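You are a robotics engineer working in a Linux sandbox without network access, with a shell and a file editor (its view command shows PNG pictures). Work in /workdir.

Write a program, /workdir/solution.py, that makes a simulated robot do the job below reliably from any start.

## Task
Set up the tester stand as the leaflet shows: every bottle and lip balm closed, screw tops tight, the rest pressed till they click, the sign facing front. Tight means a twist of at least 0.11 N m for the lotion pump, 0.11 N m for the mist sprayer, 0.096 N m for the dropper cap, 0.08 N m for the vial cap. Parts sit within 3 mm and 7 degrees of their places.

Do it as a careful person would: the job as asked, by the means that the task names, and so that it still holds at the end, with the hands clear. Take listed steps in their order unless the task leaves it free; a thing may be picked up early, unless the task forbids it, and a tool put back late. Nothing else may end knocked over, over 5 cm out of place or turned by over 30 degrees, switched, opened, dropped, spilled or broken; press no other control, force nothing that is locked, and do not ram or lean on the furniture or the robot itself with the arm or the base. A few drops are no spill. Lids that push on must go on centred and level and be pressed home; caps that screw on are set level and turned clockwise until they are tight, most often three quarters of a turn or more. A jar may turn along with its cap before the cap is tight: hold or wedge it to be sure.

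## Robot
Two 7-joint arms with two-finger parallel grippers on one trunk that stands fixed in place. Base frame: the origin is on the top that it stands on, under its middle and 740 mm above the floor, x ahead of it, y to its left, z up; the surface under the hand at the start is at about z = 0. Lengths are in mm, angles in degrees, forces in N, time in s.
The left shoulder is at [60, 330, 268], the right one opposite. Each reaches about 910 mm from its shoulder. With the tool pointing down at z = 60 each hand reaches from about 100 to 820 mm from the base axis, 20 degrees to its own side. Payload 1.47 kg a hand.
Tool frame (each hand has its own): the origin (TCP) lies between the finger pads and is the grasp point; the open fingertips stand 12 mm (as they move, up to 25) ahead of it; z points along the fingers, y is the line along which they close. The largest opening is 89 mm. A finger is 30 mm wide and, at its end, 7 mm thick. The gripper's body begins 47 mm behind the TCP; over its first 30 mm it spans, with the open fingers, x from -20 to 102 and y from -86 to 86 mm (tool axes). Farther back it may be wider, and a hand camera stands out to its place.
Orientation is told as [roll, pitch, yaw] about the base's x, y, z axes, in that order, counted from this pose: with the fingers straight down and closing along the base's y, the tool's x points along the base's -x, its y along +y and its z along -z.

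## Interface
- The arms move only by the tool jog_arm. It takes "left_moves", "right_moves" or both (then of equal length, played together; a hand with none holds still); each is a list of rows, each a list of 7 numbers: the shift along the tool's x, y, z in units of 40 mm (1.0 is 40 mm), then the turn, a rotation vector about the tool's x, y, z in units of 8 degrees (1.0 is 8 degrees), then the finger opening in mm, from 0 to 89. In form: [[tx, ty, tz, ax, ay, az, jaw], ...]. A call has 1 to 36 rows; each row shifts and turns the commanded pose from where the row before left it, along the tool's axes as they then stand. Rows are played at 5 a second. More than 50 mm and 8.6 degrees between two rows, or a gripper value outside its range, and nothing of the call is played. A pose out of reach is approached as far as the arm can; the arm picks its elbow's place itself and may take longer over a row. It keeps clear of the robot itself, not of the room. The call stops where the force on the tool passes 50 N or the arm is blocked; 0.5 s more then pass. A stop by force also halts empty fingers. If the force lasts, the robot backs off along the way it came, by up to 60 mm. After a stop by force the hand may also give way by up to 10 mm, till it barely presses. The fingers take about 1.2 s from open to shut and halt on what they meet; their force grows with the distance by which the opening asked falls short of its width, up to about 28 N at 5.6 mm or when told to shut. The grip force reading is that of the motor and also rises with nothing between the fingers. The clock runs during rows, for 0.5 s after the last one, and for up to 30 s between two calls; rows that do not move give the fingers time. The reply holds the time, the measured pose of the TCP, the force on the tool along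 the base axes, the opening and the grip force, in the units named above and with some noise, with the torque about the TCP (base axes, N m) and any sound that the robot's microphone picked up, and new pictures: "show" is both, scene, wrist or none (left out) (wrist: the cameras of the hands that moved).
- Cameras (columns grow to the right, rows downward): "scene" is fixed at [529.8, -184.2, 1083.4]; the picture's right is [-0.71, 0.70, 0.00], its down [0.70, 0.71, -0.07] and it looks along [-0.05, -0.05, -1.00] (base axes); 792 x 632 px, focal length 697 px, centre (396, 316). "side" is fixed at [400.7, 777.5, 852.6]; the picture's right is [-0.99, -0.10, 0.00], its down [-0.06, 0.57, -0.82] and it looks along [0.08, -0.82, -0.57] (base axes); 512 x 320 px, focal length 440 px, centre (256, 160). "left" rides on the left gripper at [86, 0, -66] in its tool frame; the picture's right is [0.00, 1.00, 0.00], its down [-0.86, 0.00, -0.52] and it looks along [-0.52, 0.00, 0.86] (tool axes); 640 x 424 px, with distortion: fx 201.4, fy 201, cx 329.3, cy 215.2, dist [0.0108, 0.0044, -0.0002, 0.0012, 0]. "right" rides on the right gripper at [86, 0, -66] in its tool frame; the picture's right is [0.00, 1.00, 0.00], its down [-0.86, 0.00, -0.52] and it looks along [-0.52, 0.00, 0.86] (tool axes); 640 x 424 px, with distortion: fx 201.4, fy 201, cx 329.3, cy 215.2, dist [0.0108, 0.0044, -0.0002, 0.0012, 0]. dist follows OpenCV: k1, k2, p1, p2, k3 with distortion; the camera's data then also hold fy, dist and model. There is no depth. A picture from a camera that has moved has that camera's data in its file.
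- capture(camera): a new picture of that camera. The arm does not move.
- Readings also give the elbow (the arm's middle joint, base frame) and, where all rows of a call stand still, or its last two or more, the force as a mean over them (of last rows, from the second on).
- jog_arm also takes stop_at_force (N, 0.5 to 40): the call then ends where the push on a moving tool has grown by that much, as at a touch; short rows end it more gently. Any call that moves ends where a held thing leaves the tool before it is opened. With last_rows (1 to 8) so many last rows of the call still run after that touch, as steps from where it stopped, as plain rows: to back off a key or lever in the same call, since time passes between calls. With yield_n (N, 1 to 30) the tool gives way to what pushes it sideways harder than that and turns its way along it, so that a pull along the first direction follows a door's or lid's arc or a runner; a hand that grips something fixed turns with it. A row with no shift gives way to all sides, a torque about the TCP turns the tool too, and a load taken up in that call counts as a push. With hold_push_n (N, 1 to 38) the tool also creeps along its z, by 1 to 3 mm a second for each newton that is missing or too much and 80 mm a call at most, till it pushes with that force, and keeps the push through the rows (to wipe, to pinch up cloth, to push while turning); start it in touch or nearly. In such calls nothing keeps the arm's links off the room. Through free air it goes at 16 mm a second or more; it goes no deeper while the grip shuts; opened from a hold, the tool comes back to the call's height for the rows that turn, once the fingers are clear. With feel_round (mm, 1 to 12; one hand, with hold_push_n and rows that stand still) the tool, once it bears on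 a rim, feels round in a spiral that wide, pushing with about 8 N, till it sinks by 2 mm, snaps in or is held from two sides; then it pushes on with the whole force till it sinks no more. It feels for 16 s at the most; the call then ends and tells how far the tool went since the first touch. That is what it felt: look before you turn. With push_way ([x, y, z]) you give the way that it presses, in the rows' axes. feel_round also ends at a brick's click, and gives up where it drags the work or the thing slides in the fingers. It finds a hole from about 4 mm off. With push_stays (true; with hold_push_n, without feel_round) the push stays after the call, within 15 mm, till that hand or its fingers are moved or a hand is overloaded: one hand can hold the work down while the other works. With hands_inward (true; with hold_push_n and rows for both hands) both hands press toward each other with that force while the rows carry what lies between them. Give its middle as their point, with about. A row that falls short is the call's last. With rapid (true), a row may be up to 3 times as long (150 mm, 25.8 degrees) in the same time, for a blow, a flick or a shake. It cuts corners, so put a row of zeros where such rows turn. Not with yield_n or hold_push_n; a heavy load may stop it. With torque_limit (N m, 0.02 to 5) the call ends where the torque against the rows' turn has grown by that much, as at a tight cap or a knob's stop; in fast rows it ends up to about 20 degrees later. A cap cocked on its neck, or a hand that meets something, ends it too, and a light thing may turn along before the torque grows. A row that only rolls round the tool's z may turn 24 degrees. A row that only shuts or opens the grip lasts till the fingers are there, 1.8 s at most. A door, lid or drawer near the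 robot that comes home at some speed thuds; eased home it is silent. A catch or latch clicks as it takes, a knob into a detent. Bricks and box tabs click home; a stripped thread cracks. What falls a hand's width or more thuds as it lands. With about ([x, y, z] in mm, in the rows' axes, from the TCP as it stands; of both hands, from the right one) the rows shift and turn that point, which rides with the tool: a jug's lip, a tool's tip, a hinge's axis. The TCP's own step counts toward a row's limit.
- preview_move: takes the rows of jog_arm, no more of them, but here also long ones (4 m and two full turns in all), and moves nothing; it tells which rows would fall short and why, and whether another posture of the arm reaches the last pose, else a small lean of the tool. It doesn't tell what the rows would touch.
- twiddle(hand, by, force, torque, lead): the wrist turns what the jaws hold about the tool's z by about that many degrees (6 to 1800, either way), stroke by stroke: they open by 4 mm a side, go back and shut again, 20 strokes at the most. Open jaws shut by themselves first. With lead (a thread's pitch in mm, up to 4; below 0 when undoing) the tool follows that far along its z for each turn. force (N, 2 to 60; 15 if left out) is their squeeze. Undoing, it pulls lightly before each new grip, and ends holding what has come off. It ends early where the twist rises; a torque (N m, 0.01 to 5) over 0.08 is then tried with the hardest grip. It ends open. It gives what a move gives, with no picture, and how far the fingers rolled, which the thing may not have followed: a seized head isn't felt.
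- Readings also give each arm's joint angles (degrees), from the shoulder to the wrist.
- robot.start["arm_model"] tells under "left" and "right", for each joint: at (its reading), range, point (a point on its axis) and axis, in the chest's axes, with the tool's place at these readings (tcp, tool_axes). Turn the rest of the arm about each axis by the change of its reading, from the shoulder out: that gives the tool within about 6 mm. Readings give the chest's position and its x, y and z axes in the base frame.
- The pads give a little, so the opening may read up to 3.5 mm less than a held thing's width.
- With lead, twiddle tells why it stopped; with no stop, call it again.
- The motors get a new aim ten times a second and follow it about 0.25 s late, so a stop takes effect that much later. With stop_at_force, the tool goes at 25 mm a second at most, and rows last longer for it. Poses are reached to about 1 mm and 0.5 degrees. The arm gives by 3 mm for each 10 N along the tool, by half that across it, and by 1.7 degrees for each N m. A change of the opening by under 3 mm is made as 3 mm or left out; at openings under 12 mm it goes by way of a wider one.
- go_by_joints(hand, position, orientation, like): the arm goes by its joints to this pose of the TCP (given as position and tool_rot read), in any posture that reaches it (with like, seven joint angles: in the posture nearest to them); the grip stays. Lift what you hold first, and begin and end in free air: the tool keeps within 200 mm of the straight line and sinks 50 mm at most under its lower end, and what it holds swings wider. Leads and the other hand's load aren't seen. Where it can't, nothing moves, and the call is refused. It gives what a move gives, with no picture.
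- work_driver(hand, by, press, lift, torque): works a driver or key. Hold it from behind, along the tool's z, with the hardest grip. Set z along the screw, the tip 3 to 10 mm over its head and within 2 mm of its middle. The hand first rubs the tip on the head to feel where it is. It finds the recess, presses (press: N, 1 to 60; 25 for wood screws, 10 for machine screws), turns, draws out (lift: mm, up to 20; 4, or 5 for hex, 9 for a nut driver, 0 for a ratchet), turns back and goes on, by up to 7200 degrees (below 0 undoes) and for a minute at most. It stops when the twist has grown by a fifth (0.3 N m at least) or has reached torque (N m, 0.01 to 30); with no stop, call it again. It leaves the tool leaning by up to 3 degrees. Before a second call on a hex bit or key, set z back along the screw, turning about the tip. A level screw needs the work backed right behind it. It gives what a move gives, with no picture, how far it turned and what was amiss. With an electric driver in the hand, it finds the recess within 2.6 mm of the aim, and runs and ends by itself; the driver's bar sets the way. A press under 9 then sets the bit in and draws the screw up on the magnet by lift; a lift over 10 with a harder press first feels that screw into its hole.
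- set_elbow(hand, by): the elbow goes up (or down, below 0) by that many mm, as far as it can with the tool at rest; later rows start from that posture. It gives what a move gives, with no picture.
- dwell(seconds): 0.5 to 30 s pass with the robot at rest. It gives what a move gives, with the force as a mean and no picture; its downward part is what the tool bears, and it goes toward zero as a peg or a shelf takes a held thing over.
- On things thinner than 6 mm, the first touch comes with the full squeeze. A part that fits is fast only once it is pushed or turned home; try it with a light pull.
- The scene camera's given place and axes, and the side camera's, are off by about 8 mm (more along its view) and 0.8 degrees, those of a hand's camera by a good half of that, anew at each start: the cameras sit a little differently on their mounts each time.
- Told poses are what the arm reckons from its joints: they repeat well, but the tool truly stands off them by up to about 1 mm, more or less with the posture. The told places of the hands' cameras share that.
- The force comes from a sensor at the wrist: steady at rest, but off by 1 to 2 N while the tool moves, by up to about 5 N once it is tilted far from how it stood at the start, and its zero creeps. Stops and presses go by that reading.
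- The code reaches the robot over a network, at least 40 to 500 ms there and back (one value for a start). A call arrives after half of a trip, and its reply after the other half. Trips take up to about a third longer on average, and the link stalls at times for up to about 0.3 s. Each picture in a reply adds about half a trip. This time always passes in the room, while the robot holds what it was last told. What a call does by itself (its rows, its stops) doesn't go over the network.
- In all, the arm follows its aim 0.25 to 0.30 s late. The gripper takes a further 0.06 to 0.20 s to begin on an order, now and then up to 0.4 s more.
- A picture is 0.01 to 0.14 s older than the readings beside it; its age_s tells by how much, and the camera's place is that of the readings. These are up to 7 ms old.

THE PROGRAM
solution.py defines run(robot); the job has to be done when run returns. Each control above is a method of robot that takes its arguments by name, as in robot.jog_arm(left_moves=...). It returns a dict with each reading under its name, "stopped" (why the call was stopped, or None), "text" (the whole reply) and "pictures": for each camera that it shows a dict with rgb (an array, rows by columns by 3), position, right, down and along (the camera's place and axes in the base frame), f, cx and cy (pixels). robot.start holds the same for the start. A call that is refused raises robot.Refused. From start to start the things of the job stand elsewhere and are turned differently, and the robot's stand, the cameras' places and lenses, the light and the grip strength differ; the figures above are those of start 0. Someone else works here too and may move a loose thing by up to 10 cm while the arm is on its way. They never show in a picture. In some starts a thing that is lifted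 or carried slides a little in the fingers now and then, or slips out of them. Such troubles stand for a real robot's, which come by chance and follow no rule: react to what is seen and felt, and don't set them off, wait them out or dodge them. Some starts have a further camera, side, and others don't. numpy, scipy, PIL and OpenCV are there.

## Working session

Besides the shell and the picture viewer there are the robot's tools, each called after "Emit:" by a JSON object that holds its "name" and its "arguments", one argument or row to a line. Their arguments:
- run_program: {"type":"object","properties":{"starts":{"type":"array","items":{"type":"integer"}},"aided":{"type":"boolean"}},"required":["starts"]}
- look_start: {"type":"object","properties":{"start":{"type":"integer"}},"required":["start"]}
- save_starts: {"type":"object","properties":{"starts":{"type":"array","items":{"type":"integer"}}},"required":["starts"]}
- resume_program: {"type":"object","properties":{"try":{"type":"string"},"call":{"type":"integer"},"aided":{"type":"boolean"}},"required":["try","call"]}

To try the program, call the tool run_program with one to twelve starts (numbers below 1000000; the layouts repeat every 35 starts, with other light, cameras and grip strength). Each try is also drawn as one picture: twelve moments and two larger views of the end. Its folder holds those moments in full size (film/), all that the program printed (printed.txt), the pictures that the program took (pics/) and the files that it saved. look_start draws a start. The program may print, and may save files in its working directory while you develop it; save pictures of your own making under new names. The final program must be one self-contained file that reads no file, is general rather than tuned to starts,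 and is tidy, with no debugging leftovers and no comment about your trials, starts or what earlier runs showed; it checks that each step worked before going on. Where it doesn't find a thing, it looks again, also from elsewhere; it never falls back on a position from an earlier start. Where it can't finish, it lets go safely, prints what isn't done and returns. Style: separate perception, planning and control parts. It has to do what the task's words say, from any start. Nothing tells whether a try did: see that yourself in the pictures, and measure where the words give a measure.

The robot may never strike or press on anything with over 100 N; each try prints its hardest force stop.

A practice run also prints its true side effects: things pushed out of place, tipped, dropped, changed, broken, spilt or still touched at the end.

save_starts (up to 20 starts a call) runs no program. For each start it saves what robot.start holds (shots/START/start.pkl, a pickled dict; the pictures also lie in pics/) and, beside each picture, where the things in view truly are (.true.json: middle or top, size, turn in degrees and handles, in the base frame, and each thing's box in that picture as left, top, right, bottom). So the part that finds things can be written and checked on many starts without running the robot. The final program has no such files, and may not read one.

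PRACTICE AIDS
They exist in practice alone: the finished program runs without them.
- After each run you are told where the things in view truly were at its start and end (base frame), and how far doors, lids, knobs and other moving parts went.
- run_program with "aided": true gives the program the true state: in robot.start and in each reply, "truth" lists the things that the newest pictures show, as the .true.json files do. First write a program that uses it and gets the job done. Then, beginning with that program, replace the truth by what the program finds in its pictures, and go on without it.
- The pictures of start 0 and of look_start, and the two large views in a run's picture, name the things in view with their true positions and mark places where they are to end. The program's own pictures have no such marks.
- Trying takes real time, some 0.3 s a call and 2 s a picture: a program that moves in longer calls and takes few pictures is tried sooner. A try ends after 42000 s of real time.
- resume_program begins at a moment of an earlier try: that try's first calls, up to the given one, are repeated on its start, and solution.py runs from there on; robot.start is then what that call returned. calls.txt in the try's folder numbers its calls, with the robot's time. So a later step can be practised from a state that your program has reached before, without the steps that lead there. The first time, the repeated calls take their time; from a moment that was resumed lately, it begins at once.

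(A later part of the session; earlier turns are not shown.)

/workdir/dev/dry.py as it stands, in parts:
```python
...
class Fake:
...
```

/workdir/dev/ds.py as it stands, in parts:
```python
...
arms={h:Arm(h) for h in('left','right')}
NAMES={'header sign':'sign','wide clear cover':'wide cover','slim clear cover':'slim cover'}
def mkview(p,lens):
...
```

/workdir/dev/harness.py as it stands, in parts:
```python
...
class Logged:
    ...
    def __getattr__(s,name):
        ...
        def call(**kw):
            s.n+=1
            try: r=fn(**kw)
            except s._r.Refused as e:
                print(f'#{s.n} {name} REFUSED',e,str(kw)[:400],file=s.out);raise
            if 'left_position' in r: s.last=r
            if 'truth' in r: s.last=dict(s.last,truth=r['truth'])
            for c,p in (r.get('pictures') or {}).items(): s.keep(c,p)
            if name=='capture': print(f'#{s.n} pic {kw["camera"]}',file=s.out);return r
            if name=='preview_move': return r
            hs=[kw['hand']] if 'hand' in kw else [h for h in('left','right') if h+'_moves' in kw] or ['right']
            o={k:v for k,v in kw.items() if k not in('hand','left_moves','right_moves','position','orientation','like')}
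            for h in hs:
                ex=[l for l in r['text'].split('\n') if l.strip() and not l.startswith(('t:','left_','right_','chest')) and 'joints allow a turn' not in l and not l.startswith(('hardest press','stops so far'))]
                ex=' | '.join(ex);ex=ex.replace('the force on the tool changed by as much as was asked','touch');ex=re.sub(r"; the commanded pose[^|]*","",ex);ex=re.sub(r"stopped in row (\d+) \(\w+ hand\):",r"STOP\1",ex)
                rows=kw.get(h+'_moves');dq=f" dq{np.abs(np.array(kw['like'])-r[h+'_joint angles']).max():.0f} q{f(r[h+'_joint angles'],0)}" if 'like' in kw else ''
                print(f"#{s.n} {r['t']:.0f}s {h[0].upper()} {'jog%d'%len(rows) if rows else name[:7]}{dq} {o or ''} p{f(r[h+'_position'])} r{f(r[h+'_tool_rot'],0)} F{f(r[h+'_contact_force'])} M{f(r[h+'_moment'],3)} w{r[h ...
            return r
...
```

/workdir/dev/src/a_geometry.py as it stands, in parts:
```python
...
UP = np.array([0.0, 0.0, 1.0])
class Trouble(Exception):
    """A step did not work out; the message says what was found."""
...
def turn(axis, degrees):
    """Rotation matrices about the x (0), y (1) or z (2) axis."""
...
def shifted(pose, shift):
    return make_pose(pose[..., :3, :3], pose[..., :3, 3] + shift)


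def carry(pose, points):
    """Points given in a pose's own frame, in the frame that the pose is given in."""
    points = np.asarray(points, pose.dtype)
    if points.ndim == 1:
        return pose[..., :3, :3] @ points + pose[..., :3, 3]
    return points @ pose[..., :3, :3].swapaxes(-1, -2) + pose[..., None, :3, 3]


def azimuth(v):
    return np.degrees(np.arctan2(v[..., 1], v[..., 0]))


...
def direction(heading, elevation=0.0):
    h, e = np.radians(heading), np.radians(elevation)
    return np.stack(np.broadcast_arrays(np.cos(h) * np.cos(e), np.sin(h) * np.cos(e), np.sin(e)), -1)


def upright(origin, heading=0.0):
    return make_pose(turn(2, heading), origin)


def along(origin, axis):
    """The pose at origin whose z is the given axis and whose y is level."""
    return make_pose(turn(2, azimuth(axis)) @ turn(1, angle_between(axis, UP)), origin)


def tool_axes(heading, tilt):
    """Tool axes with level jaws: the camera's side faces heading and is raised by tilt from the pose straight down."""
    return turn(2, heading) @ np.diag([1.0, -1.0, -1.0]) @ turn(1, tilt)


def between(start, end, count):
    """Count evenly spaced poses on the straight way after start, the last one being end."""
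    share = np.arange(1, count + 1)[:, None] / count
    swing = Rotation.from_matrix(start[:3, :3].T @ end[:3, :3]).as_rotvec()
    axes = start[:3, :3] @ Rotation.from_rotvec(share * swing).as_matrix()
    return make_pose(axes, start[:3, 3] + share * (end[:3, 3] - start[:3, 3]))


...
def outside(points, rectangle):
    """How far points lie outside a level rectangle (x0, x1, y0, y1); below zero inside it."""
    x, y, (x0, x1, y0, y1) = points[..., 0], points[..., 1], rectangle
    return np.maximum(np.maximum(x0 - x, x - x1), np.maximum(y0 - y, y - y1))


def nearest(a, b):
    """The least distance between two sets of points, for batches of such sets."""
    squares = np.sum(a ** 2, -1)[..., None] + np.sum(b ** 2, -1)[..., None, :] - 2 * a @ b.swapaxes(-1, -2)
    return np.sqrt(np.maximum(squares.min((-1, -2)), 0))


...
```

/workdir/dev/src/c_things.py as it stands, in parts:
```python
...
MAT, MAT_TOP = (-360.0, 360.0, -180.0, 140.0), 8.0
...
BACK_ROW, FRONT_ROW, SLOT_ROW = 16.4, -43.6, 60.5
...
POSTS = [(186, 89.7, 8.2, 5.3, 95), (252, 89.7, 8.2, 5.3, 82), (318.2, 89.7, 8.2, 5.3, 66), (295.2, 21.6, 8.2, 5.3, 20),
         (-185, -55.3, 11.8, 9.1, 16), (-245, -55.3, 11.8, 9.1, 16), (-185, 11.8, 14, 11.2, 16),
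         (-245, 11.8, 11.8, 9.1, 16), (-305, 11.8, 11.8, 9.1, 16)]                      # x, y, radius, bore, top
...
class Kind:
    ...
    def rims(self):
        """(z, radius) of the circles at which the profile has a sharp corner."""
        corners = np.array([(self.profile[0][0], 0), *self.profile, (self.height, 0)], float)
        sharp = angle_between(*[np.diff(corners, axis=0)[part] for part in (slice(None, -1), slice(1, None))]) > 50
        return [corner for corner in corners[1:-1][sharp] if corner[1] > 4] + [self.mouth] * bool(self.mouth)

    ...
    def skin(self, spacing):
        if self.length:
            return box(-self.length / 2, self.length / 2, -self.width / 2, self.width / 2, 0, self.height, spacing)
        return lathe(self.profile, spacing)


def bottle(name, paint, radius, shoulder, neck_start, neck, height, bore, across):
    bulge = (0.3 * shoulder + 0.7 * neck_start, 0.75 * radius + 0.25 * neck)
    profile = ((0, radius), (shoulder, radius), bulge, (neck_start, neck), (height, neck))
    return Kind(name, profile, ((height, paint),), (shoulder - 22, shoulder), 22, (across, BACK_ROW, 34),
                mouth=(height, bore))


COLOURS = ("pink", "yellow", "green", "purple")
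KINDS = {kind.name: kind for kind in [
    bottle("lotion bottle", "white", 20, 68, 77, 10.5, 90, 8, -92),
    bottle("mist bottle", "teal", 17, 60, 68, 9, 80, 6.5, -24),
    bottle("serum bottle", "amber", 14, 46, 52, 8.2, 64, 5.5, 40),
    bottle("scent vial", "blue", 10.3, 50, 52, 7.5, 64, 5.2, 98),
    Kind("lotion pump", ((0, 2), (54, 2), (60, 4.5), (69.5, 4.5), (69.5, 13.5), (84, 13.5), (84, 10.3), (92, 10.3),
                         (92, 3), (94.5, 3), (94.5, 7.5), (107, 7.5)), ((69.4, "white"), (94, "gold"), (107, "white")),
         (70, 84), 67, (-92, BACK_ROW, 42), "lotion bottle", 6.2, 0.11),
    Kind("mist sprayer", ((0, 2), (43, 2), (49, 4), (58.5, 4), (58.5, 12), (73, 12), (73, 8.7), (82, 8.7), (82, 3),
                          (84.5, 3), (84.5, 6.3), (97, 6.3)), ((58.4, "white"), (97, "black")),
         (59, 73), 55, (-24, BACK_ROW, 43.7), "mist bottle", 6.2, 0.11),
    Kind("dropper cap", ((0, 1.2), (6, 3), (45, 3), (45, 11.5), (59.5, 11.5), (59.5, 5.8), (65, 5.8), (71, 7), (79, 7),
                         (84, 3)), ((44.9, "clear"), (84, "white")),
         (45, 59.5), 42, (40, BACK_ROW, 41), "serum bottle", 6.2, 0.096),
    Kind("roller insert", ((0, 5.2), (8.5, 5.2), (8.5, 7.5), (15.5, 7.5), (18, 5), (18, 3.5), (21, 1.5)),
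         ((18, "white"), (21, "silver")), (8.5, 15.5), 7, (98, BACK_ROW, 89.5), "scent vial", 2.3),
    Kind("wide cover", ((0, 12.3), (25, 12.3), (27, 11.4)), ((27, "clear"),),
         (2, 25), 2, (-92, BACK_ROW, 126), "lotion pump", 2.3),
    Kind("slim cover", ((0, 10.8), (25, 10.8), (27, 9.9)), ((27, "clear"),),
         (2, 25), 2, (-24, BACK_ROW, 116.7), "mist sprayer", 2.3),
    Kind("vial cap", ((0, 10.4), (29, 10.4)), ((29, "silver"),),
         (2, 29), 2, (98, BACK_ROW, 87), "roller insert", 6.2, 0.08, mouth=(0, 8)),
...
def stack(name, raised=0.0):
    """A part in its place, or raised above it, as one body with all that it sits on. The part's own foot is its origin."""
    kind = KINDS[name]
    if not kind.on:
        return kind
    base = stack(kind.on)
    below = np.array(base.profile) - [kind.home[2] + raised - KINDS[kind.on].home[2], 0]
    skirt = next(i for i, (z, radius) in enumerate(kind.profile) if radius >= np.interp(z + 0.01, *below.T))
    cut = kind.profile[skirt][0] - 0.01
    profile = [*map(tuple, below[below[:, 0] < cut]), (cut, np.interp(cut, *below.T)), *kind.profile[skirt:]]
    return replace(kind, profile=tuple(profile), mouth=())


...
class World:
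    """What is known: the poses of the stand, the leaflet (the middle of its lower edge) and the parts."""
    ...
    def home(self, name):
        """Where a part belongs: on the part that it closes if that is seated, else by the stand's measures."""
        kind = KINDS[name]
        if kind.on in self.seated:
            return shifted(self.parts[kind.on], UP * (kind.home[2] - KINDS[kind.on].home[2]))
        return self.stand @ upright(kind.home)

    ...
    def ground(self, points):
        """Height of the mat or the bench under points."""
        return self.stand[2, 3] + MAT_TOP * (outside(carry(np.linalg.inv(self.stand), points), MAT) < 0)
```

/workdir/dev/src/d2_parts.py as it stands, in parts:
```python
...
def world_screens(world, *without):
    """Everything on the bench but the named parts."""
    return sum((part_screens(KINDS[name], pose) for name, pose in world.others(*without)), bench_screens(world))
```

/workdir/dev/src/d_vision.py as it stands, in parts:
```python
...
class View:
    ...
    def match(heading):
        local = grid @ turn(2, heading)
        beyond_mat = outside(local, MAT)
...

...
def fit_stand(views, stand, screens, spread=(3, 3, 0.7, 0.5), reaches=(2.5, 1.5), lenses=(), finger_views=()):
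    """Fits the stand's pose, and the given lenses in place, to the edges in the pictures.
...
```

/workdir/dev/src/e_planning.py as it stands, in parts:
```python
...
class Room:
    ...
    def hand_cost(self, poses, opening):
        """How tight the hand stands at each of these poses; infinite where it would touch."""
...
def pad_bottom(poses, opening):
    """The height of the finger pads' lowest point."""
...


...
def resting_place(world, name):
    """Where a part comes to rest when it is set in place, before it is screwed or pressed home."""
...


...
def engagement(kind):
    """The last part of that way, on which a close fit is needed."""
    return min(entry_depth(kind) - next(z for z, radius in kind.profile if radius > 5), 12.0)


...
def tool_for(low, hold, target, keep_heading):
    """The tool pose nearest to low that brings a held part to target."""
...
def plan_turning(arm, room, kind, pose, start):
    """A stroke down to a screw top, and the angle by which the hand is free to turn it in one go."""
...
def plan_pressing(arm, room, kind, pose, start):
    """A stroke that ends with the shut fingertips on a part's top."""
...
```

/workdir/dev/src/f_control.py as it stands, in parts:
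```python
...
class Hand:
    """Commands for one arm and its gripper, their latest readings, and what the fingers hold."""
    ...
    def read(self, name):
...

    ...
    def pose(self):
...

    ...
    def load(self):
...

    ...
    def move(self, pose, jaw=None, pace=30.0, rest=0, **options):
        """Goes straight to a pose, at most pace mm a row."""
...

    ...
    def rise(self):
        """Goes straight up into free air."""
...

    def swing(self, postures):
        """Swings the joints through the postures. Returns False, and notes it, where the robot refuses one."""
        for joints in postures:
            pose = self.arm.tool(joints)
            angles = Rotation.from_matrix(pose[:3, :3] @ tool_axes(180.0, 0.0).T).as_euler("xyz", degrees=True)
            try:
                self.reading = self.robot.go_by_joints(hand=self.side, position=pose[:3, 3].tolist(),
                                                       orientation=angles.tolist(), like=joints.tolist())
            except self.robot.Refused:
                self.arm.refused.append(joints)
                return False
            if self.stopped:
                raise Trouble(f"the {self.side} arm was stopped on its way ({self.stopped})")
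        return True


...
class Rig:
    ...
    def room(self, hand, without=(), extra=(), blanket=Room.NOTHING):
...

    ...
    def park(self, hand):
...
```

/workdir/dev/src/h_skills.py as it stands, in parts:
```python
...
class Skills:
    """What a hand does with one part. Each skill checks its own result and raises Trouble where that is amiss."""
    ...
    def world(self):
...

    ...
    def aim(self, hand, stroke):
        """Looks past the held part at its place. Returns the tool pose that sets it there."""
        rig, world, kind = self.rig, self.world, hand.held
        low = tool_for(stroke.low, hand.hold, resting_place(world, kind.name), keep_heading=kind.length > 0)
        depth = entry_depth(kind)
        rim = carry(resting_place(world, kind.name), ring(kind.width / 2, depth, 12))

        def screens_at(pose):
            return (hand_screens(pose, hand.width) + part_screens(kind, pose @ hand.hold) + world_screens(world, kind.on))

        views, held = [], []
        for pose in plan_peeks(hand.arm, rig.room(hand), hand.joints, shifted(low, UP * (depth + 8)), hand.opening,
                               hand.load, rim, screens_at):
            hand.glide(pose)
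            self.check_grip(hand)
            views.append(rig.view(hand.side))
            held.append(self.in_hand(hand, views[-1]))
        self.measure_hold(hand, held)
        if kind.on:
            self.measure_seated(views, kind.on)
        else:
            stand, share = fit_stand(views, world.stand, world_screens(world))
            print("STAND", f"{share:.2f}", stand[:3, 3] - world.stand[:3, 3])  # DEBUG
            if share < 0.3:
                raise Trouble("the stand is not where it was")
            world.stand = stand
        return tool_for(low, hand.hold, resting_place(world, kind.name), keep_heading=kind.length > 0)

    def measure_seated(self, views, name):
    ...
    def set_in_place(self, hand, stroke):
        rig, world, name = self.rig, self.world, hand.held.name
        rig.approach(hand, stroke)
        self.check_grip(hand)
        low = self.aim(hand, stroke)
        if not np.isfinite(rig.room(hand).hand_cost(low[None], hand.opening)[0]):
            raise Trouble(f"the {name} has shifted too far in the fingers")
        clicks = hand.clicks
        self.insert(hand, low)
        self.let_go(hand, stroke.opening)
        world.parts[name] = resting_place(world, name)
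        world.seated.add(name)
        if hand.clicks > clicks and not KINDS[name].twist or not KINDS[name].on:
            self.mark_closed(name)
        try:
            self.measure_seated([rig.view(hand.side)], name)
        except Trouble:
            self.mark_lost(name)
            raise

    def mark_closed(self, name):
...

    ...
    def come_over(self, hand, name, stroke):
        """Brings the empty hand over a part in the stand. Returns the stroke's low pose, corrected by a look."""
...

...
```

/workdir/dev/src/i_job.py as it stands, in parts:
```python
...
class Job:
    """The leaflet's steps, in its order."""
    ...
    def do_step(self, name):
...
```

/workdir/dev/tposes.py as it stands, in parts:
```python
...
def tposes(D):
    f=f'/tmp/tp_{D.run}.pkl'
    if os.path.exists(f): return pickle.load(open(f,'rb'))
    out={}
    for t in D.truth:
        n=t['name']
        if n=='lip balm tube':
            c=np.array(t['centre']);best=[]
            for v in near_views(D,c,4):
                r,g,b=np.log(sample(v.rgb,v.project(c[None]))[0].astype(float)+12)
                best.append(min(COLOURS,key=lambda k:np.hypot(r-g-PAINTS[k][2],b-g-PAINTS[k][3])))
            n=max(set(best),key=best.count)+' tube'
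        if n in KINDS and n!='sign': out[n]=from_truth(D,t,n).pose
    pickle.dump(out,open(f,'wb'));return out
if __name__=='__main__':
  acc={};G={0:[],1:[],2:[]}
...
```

View /workdir/pics/m.png

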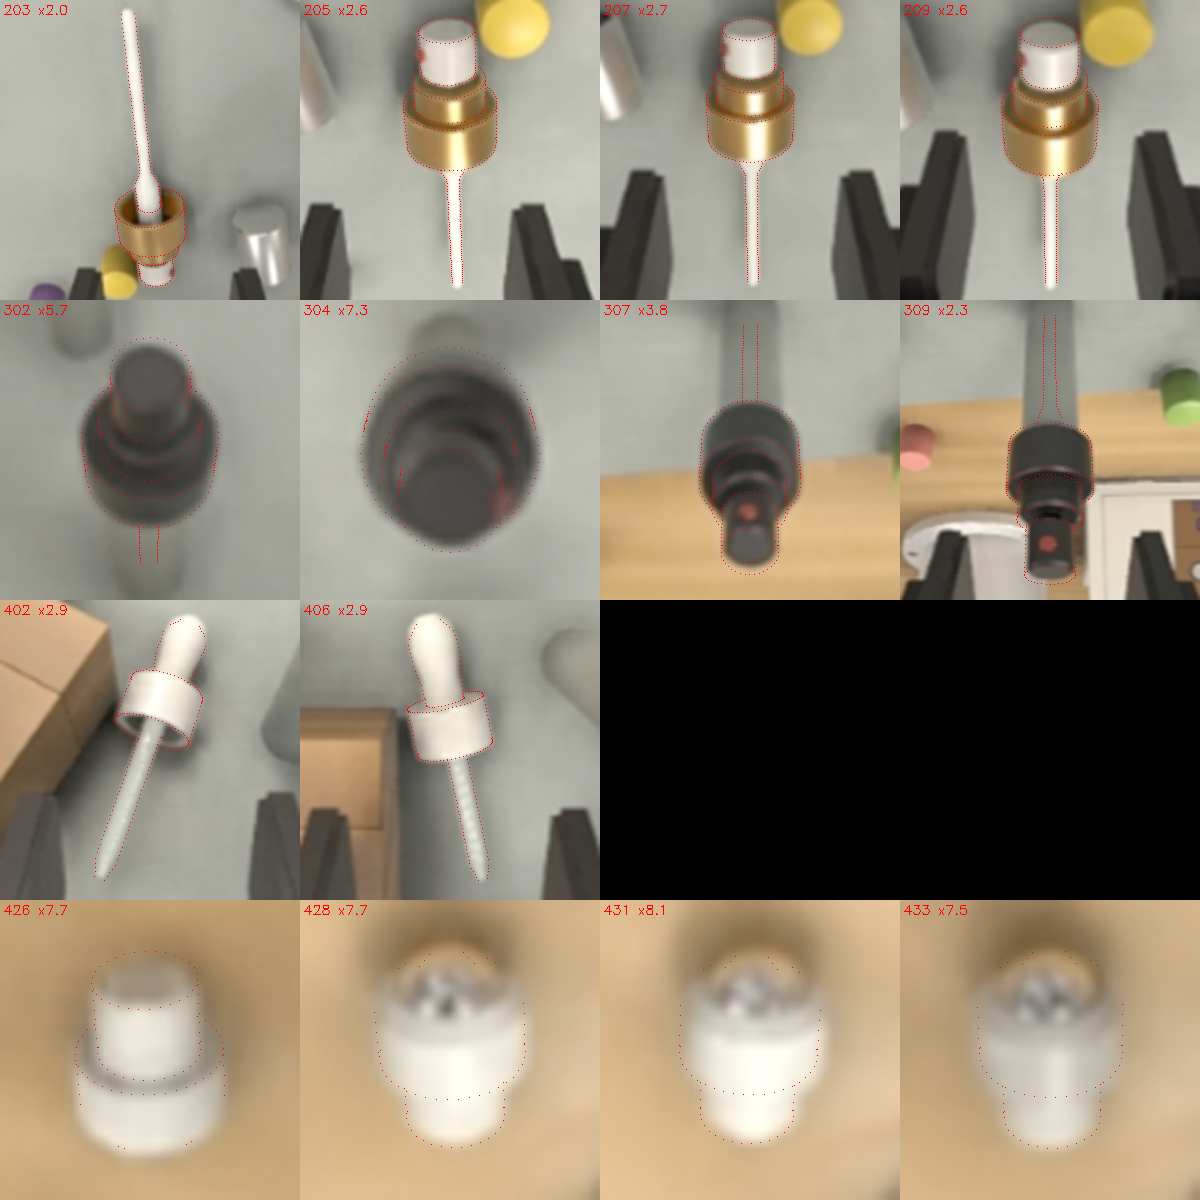

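```bash
cd /workdir/dev; grep -h -B1 -A0 ' g2[5-9] ' ../runs/023_start0/out.txt | grep -o 'jog1 .* w[0-9.]* g2[0-9]' | grep -o 'w[0-9.]*' | sort | uniq -c | tr '\n' ' '; cat tposes.py | head -30
cd src; python - <<'EOF'
p='c_things.py';s=open(p).read()
s=s.replace('''    profile = ((0, radius), (shoulder, radius), bulge,''','''    profile = ((0, radius - 0.6), (4, radius), (shoulder, radius), bulge,''')
s=s.replace('"amber", 14, 46, 52, 8.2, 64, 5.5, 40','"amber", 14, 46, 52, 8.5, 64, 5.7, 40').replace('"blue", 10.3, 50, 52, 7.5, 64, 5.2, 98','"blue", 10.3, 50, 52, 8, 64, 5.5, 98')
s=s.replace('''(69.5, 4.5), (69.5, 13.5), (84, 13.5), (84, 10.3), (92, 10.3),
                         (92, 3), (94.5, 3), (94.5, 7.5), (107, 7.5)), ((69.4, "white")''','''(69.2, 4.5), (69.2, 13.4), (83.7, 13.4), (83.7, 9.6), (92, 9.6),
                         (92, 3), (94.5, 3), (94.5, 7.2), (107, 7.2)), ((69.1, "white")''')
s=s.replace('''(58.5, 4), (58.5, 12), (73, 12), (73, 8.7), (82, 8.7), (82, 3),
                          (84.5, 3), (84.5, 6.3), (97, 6.3)), ((58.4, "white"), (97, "black")),
         (59, 73)''','''(59.7, 4), (59.7, 11.9), (73.3, 11.9), (73.3, 8.1), (81.5, 8.1),
                          (81.5, 3), (85, 3), (85, 5.9), (96.7, 5.9)), ((59.6, "white"), (96.7, "black")),
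         (60, 73)''')
s=s.replace('((0, 1.2), (6, 3), (45, 3), (45, 11.5), (59.5, 11.5), (59.5, 5.8), (65, 5.8), (71, 7), (79, 7),\n                         (84, 3))','((0, 1), (7, 2.7), (45, 2.7), (45, 11.5), (59.5, 11.5), (59.5, 5.6), (66, 5.6), (73, 6.7),\n                         (80, 6.7), (84, 3.5))')
s=s.replace('((0, 5.2), (8.5, 5.2), (8.5, 7.5), (15.5, 7.5), (18, 5), (18, 3.5), (21, 1.5)),\n         ((18, "white"), (21, "silver")), (8.5, 15.5), 7,','((0, 5), (8, 5.3), (8, 7.5), (15, 7.5), (17.8, 4.8), (18, 3.8), (21, 1.4)),\n         ((18, "white"), (21, "silver")), (8, 15), 7,')
s=s.replace('(-24, BACK_ROW, 116.7), "mist sprayer"','(-24, BACK_ROW, 117), "mist sprayer"').replace('(-92, BACK_ROW, 126), "lotion pump"','(-92, BACK_ROW, 125.7), "lotion pump"').replace('(98, BACK_ROW, 89.5), "scent vial", 2.3','(98, BACK_ROW, 90), "scent vial", 1.3')
s=s.replace("if radius >= np.interp(z + 0.01, *below.T))","if radius >= np.interp(z + 0.01, *below.T) - 1)")
s=s.replace('''        corners = np.array([(self.profile[0][0], 0),''','''        corners = np.array([(self.profile[0][0], 0),''')
open(p,'w').write(s)
EOF
cd ..; cat > dryjob.py <<'EOF'
"""Development only: python dryjob.py seed layouts... plans whole jobs on made-up headings."""
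from harness import *
from i_job import *
from dry import Fake
import collections
NAMES={'header sign':'sign','wide clear cover':'wide cover','slim clear cover':'slim cover'}
def layout(i,seed):
    rng=np.random.default_rng(1000*seed+i);T=json.load(open(f'/workdir/shots/{i}/pics/000_scene.true.json'))['things']
    for c in('left','right','side'):
        f=f'/workdir/shots/{i}/pics/000_{c}.true.json'
        if os.path.exists(f): T+=[t for t in json.load(open(f))['things'] if all(np.linalg.norm(np.array(t['centre'])-u['centre'])>8 for u in T)]
    st=upright([480.4,-296.9,0] if i in(1,14,25,31) else [515.5,-332,0],135);w=World(st,st@upright([30,231,0],-2.5));tubes=[f'{c} tube' for c in COLOURS];rng.shuffle(tubes)
    w.parts['sign']=st@upright([0,119.5,8]);inv=np.linalg.inv(st)
    def clear(n,pose,gap):
        sk=carry(pose,KINDS[n].skin(5));loc=carry(inv,sk)
        if (outside(loc,(-130,130,-75,75))<gap).any() or any((np.hypot(loc[:,0]-x,loc[:,1]-y)<r+gap).any() for x,y,r,*_ in POSTS): return False
        return all(nearest(sk[:,:2],carry(p,KINDS[m].skin(5))[:,:2])>gap for m,p in w.parts.items())
    later=[]
    for t in T:
        n=NAMES.get(t['name'],t['name']);n=tubes.pop() if n=='lip balm tube' and tubes else n
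        if n not in KINDS or n=='sign': continue
        k=KINDS[n];c=np.array(t['centre'],float)
        if t['tilt']<10: w.parts[n]=upright([c[0],c[1],c[2]-k.height/2])
        elif t['tilt']>170: w.parts[n]=along(c+UP*k.height/2,-UP)
        else: later.append((n,c,t['tilt']))
    for n,c,tilt in later:
        for j in range(60):
            a=direction(rng.uniform(0,360),90-tilt);pose=along(c-a*KINDS[n].height/2,a)
            if clear(n,pose,8-j/6): break
        w.parts[n]=pose
    for n in KINDS:
        while n not in w.parts:
            k=KINDS[n];u=np.array([rng.uniform(164,400) if k.on else rng.uniform(-340,100),rng.uniform(-160,175 if k.on else 100),0]);p=carry(st,u);p[2]=w.ground(p)
            a=direction(rng.uniform(0,360));pose=upright(p) if k.stands and n not in('vial cap','slim cover') else along(p+UP*k.width/2-a*k.middle,a)
            if abs(outside(u,MAT))>12 and clear(n,pose,10): w.parts[n]=pose
    return w
class DrySkills(Skills):
    def sight(s,*a): pass
    def measure_seated(s,*a): pass
    def measure_hold(s,*a): pass
    def in_hand(s,*a): pass
    def check_grip(s,*a): pass
    def check_way_up(s,*a): pass
    def measure_stand(s,*a): pass
    def insert(s,hand,low): hand.move(low)
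    def lay_down(s,hand,stroke,pose):
        n=hand.held.name;Skills.lay_down(s,hand,stroke,pose);s.world.parts[n]=pose
    def screw(s,hand,name):
        st,arc=plan_turning(hand.arm,s.rig.room(hand),KINDS[name],s.world.parts[name],hand.joints);s.come_over(hand,name,st);hand.rise();s.mark_closed(name);print('ARC',name,arc,round(st.cost,1))
    def press(s,hand,name):
        st=plan_pressing(hand.arm,s.rig.room(hand,[name]),KINDS[name],s.world.parts[name],hand.joints);s.come_over(hand,name,st);hand.rise();s.mark_closed(name)
def dryjob(w,only=None):
    robot=Fake({'left':np.array([51.1,-4.4,4.1,99.1,.4,85.3,-124.9]),'right':np.array([-72.5,-22.3,44.2,121.2,15.8,75.7,145.5])})
    Hand.grips=lambda s,k:(s.robot.w.__setitem__(s.side,k.width),s.reading.__setitem__(s.side+'_grip_width',k.width),True)[2]
    job=Job(robot);job.rig.world=w;job.skills=DrySkills(job.rig);job.rig.view=lambda c:None;job.scout.find=lambda *a:None;job.TRIES=2
    job.rig.park(job.rig.left)
    for n in KINDS:
        if only and n not in only and n not in w.closed:
            if list(KINDS).index(n)<max(map(list(KINDS).index,only)): w.parts[n]=w.home(n);w.seated.add(n);w.closed.add(n)
            continue
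        job.do_step(n)
    return job
if __name__=='__main__':
    import io,contextlib
    for i in sys.argv[2:]:
        w=layout(int(i),int(sys.argv[1]));t=time.process_time();buf=io.StringIO();p0=dict(w.parts)
        with contextlib.redirect_stdout(buf): job=dryjob(w)
        L=buf.getvalue().split('\n');open(f'/tmp/dry{i}.txt','w').write(buf.getvalue())
        plans=collections.Counter(re.match(r'PLAN (\D+) ',l).group(1) for l in L if l.startswith('PLAN'))
        dear=[re.match(r'PLAN (\D+ [\d.]+)',l).group(1) for l in L if l.startswith('PLAN') and float(re.match(r'PLAN \D+ ([\d.]+)',l).group(1))>20]
        print(i,f'{time.process_time()-t:.0f}s','undone',[n for n in KINDS if n not in w.closed],'staged',[n for n,c in plans.items() if c>1],'dear',dear,dict(collections.Counter(l[:70] for l in L if l.startswith(('Trouble','!!!','A view','Putting')))),[l for l in L if l.startswith('ARC') and ' 180 ' not in l],flush=True)
EOF
cd src; python - <<'EOF'
p='h_skills.py';s=open(p).read()
s=s.replace('''            stand, share = fit_stand(views, world.stand, world_screens(world))
            print("STAND", f"{share:.2f}", stand[:3, 3] - world.stand[:3, 3])  # DEBUG
            if share < 0.3:
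                raise Trouble("the stand is not where it was")
            world.stand = stand
        return tool_for(low, hand.hold, resting_place(world, kind.name), keep_heading=kind.length > 0)
''','''            self.measure_stand(views)
        return tool_for(low, hand.hold, resting_place(world, kind.name), keep_heading=kind.length > 0)

    def measure_stand(self, views):
        stand, share = fit_stand(views, self.world.stand, world_screens(self.world))
        print("STAND", f"{share:.2f}", stand[:3, 3] - self.world.stand[:3, 3])  # DEBUG
        if share < 0.3:
            raise Trouble("the stand is not where it was")
        self.world.stand = stand
''')
s=s.replace('''        if not np.isfinite(rig.room(hand).hand_cost(low[None], hand.opening)[0]):
            raise''','''        kind = KINDS[name]
        if (pad_bottom(low, kind.width) < resting_place(world, name)[2, 3] + kind.reach - 2.5
                or not np.isfinite(rig.room(hand).hand_cost(shifted(low, UP * 2.5)[None], stroke.opening)[0])):
            raise''')
s=s.replace("if hand.clicks > clicks and not KINDS[name].twist or not KINDS[name].on:","if hand.clicks > clicks and not kind.twist or not kind.on:")
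open(p,'w').write(s)
p='e_planning.py';s=open(p).read()
s=s.replace("next(z for z, radius in kind.profile if radius > 5), 12.0)","next((z for z, radius in kind.profile if radius > 4.7), 0), 12.0)")
open(p,'w').write(s)
p='f_control.py';s=open(p).read()
s=s.replace('''            angles = Rotation.from_matrix(pose[:3, :3] @ tool_axes(180.0, 0.0).T).as_euler("xyz", degrees=True)
''','''            angles = roll_pitch_yaw(pose[:3, :3] @ tool_axes(180.0, 0.0).T)
''')
open(p,'w').write(s)
p='a_geometry.py';s=open(p).read()
s=s.replace('''def between(start''','''def roll_pitch_yaw(axes):
    """The turns about the fixed x, y and z axes, in that order, that give these axes."""
    yaw = azimuth(axes[:, 0])
    rest = turn(2, -yaw) @ axes
    return np.array([np.degrees(np.arctan2(-rest[1, 2], rest[1, 1])), -azimuth(rest[::2, 0]), yaw])


def between(start''')
open(p,'w').write(s)
EOF
cd ..; sed -i 's/Rotation.from_matrix(T\[:3,:3\]@tool_axes(180.,0.).T).as_euler(.xyz.,degrees=True)/roll_pitch_yaw(T[:3,:3]@tool_axes(180.,0.).T)/' dry.py
python - <<'EOF'
import sys;sys.path.insert(0,'/workdir/dev/src')
from a_geometry import *
for R in list(Rotation.random(50,random_state=1).as_matrix())+[tool_axes(33.,90.)@tool_axes(180.,0.).T]:
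    assert np.allclose(Rotation.from_euler('xyz',roll_pitch_yaw(R),degrees=True).as_matrix(),R)
EOF
export OPENBLAS_NUM_THREADS=1; (python dryjob.py 0 0 1 2 > /tmp/a.txt 2>&1 &) ; timeout 550 python dryjob.py 0 3 4 5; sleep 5; cat /tmp/a.txt
```

```text
      3 w15.1       7 w16.9      18 w17.2       3 w17.7       1 w20.3       4 w20.8       4 w23.7       4 w23.9       8 w26.8       2 w27.6       1 w3.9       1 w32.8       1 w38.7 """true poses (from truth + edge fits), cached"""
from rect import *
from d3_search import *
def tposes(D):
    f=f'/tmp/tp_{D.run}.pkl'
    if os.path.exists(f): return pickle.load(open(f,'rb'))
    out={}
    for t in D.truth:
        n=t['name']
        if n=='lip balm tube':
            c=np.array(t['centre']);best=[]
            for v in near_views(D,c,4):
                r,g,b=np.log(sample(v.rgb,v.project(c[None]))[0].astype(float)+12)
                best.append(min(COLOURS,key=lambda k:np.hypot(r-g-PAINTS[k][2],b-g-PAINTS[k][3])))
            n=max(set(best),key=best.count)+' tube'
        if n in KINDS and n!='sign': out[n]=from_truth(D,t,n).pose
    pickle.dump(out,open(f,'wb'));return out
if __name__=='__main__':
  acc={};G={0:[],1:[],2:[]}
  for r in (0,2,12,20,21):
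    D=DS(f'020_start{r}');T=tposes(D);print(r,len(T))
    for v in [v for v in D.survey if v.name!='scene']+D.close[::3]:
        off,post,cov=backdrop(v,D.world);g=off.argmin(0);own,tint=shades(v,g,~cov&~post)
        for k in G: 
            m=(off[k]<-10)&~cov&~post
            if m.sum()>3000: G[k].append(np.median(own[:,m],axis=1))
        for n,pose in T.items():
            k=KINDS[n];ax=pose[:3,2];mid=carry(pose,UP*k.middle)
            if n in('vial cap',) : pass
            pts,pa,ar=sprite(k,abs(ax[2])>.95);tw=unit(v.eye-mid);c=tw@ax;row=int(round(np.degrees(np.arccos(c))/10));side=unit(tw-c*ax)
3 37s undone ['roller insert', 'vial cap'] staged ['slim cover'] dear ['lotion pump 21.0', 'wide cover 24.7'] {'Trouble: the roller insert cannot be taken where it is.': 2, '!!! jog leaves the reach [-57.   -5.6 103.7 146.5  10.2  32.6 -51.8]': 1, '!!! jog leaves the reach [-92.8   3.  138.3 145.9  -3.4  36.4 -41.7]': 1} ['ARC lotion pump 60 6.0', 'ARC mist sprayer 60 4.8', 'ARC dropper cap 60 10.9']
4 28s undone [] staged [] dear ['lotion pump 47.9', 'vial cap 35.8'] {'!!! jog leaves the reach [-56.7  10.8  69.4 134.3 -14.9  42.8 -16.6]': 1} ['ARC lotion pump 60 5.9', 'ARC mist sprayer 60 4.8', 'ARC dropper cap 60 10.9', 'ARC vial cap 120 5.9']
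5 38s undone ['dropper cap'] staged [] dear [] {'!!! jog leaves the reach [ -71.8  -18.8   70.6  133.    21.7   55.5 -1': 1, 'Trouble: the dropper cap cannot be taken where it is.': 2, '!!! jog leaves the reach [-31.9   8.6  71.4 144.6 -14.9  33.5 -38.2]': 1, '!!! jog leaves the reach [-40.4  -6.3  81.8 144.   10.5  37.1 -57. ]': 1} ['ARC lotion pump 60 6.0', 'ARC mist sprayer 60 4.8', 'ARC vial cap 120 5.7']
0 40s undone ['dropper cap', 'slim cover'] staged ['vial cap'] dear [] {'Trouble: the dropper cap cannot be taken where it is.': 2, 'Trouble: the slim cover cannot be taken where it is.': 2} ['ARC lotion pump 60 6.3', 'ARC mist sprayer 60 4.7', 'ARC vial cap 120 6.0']
1 38s undone [] staged ['dropper cap', 'roller insert', 'vial cap'] dear [] {'!!! jog leaves the reach [-26.4 -15.6  75.7 147.3  24.3  39.2 -60.5]': 1, '!!! jog leaves the reach [ -21.4  -23.4   63.1  154.3   32.4   41.5 -1': 1, '!!! jog leaves the reach [ -26.7   -3.7   81.9  143.8    6.1   36.8 -1': 1} ['ARC lotion pump 90 6.0', 'ARC mist sprayer 120 5.2', 'ARC dropper cap 60 6.6', 'ARC vial cap 60 5.6']
2 27s undone ['roller insert', 'vial cap'] staged ['serum bottle'] dear [] {'!!! jog leaves the reach [-29.1 -15.4  73.3 149.6  39.1  31.8 118.9]': 1, 'Trouble: the roller insert cannot be taken where it is.': 2} ['ARC lotion pump 60 6.2', 'ARC mist sprayer 60 4.7', 'ARC dropper cap 60 10.9']
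```

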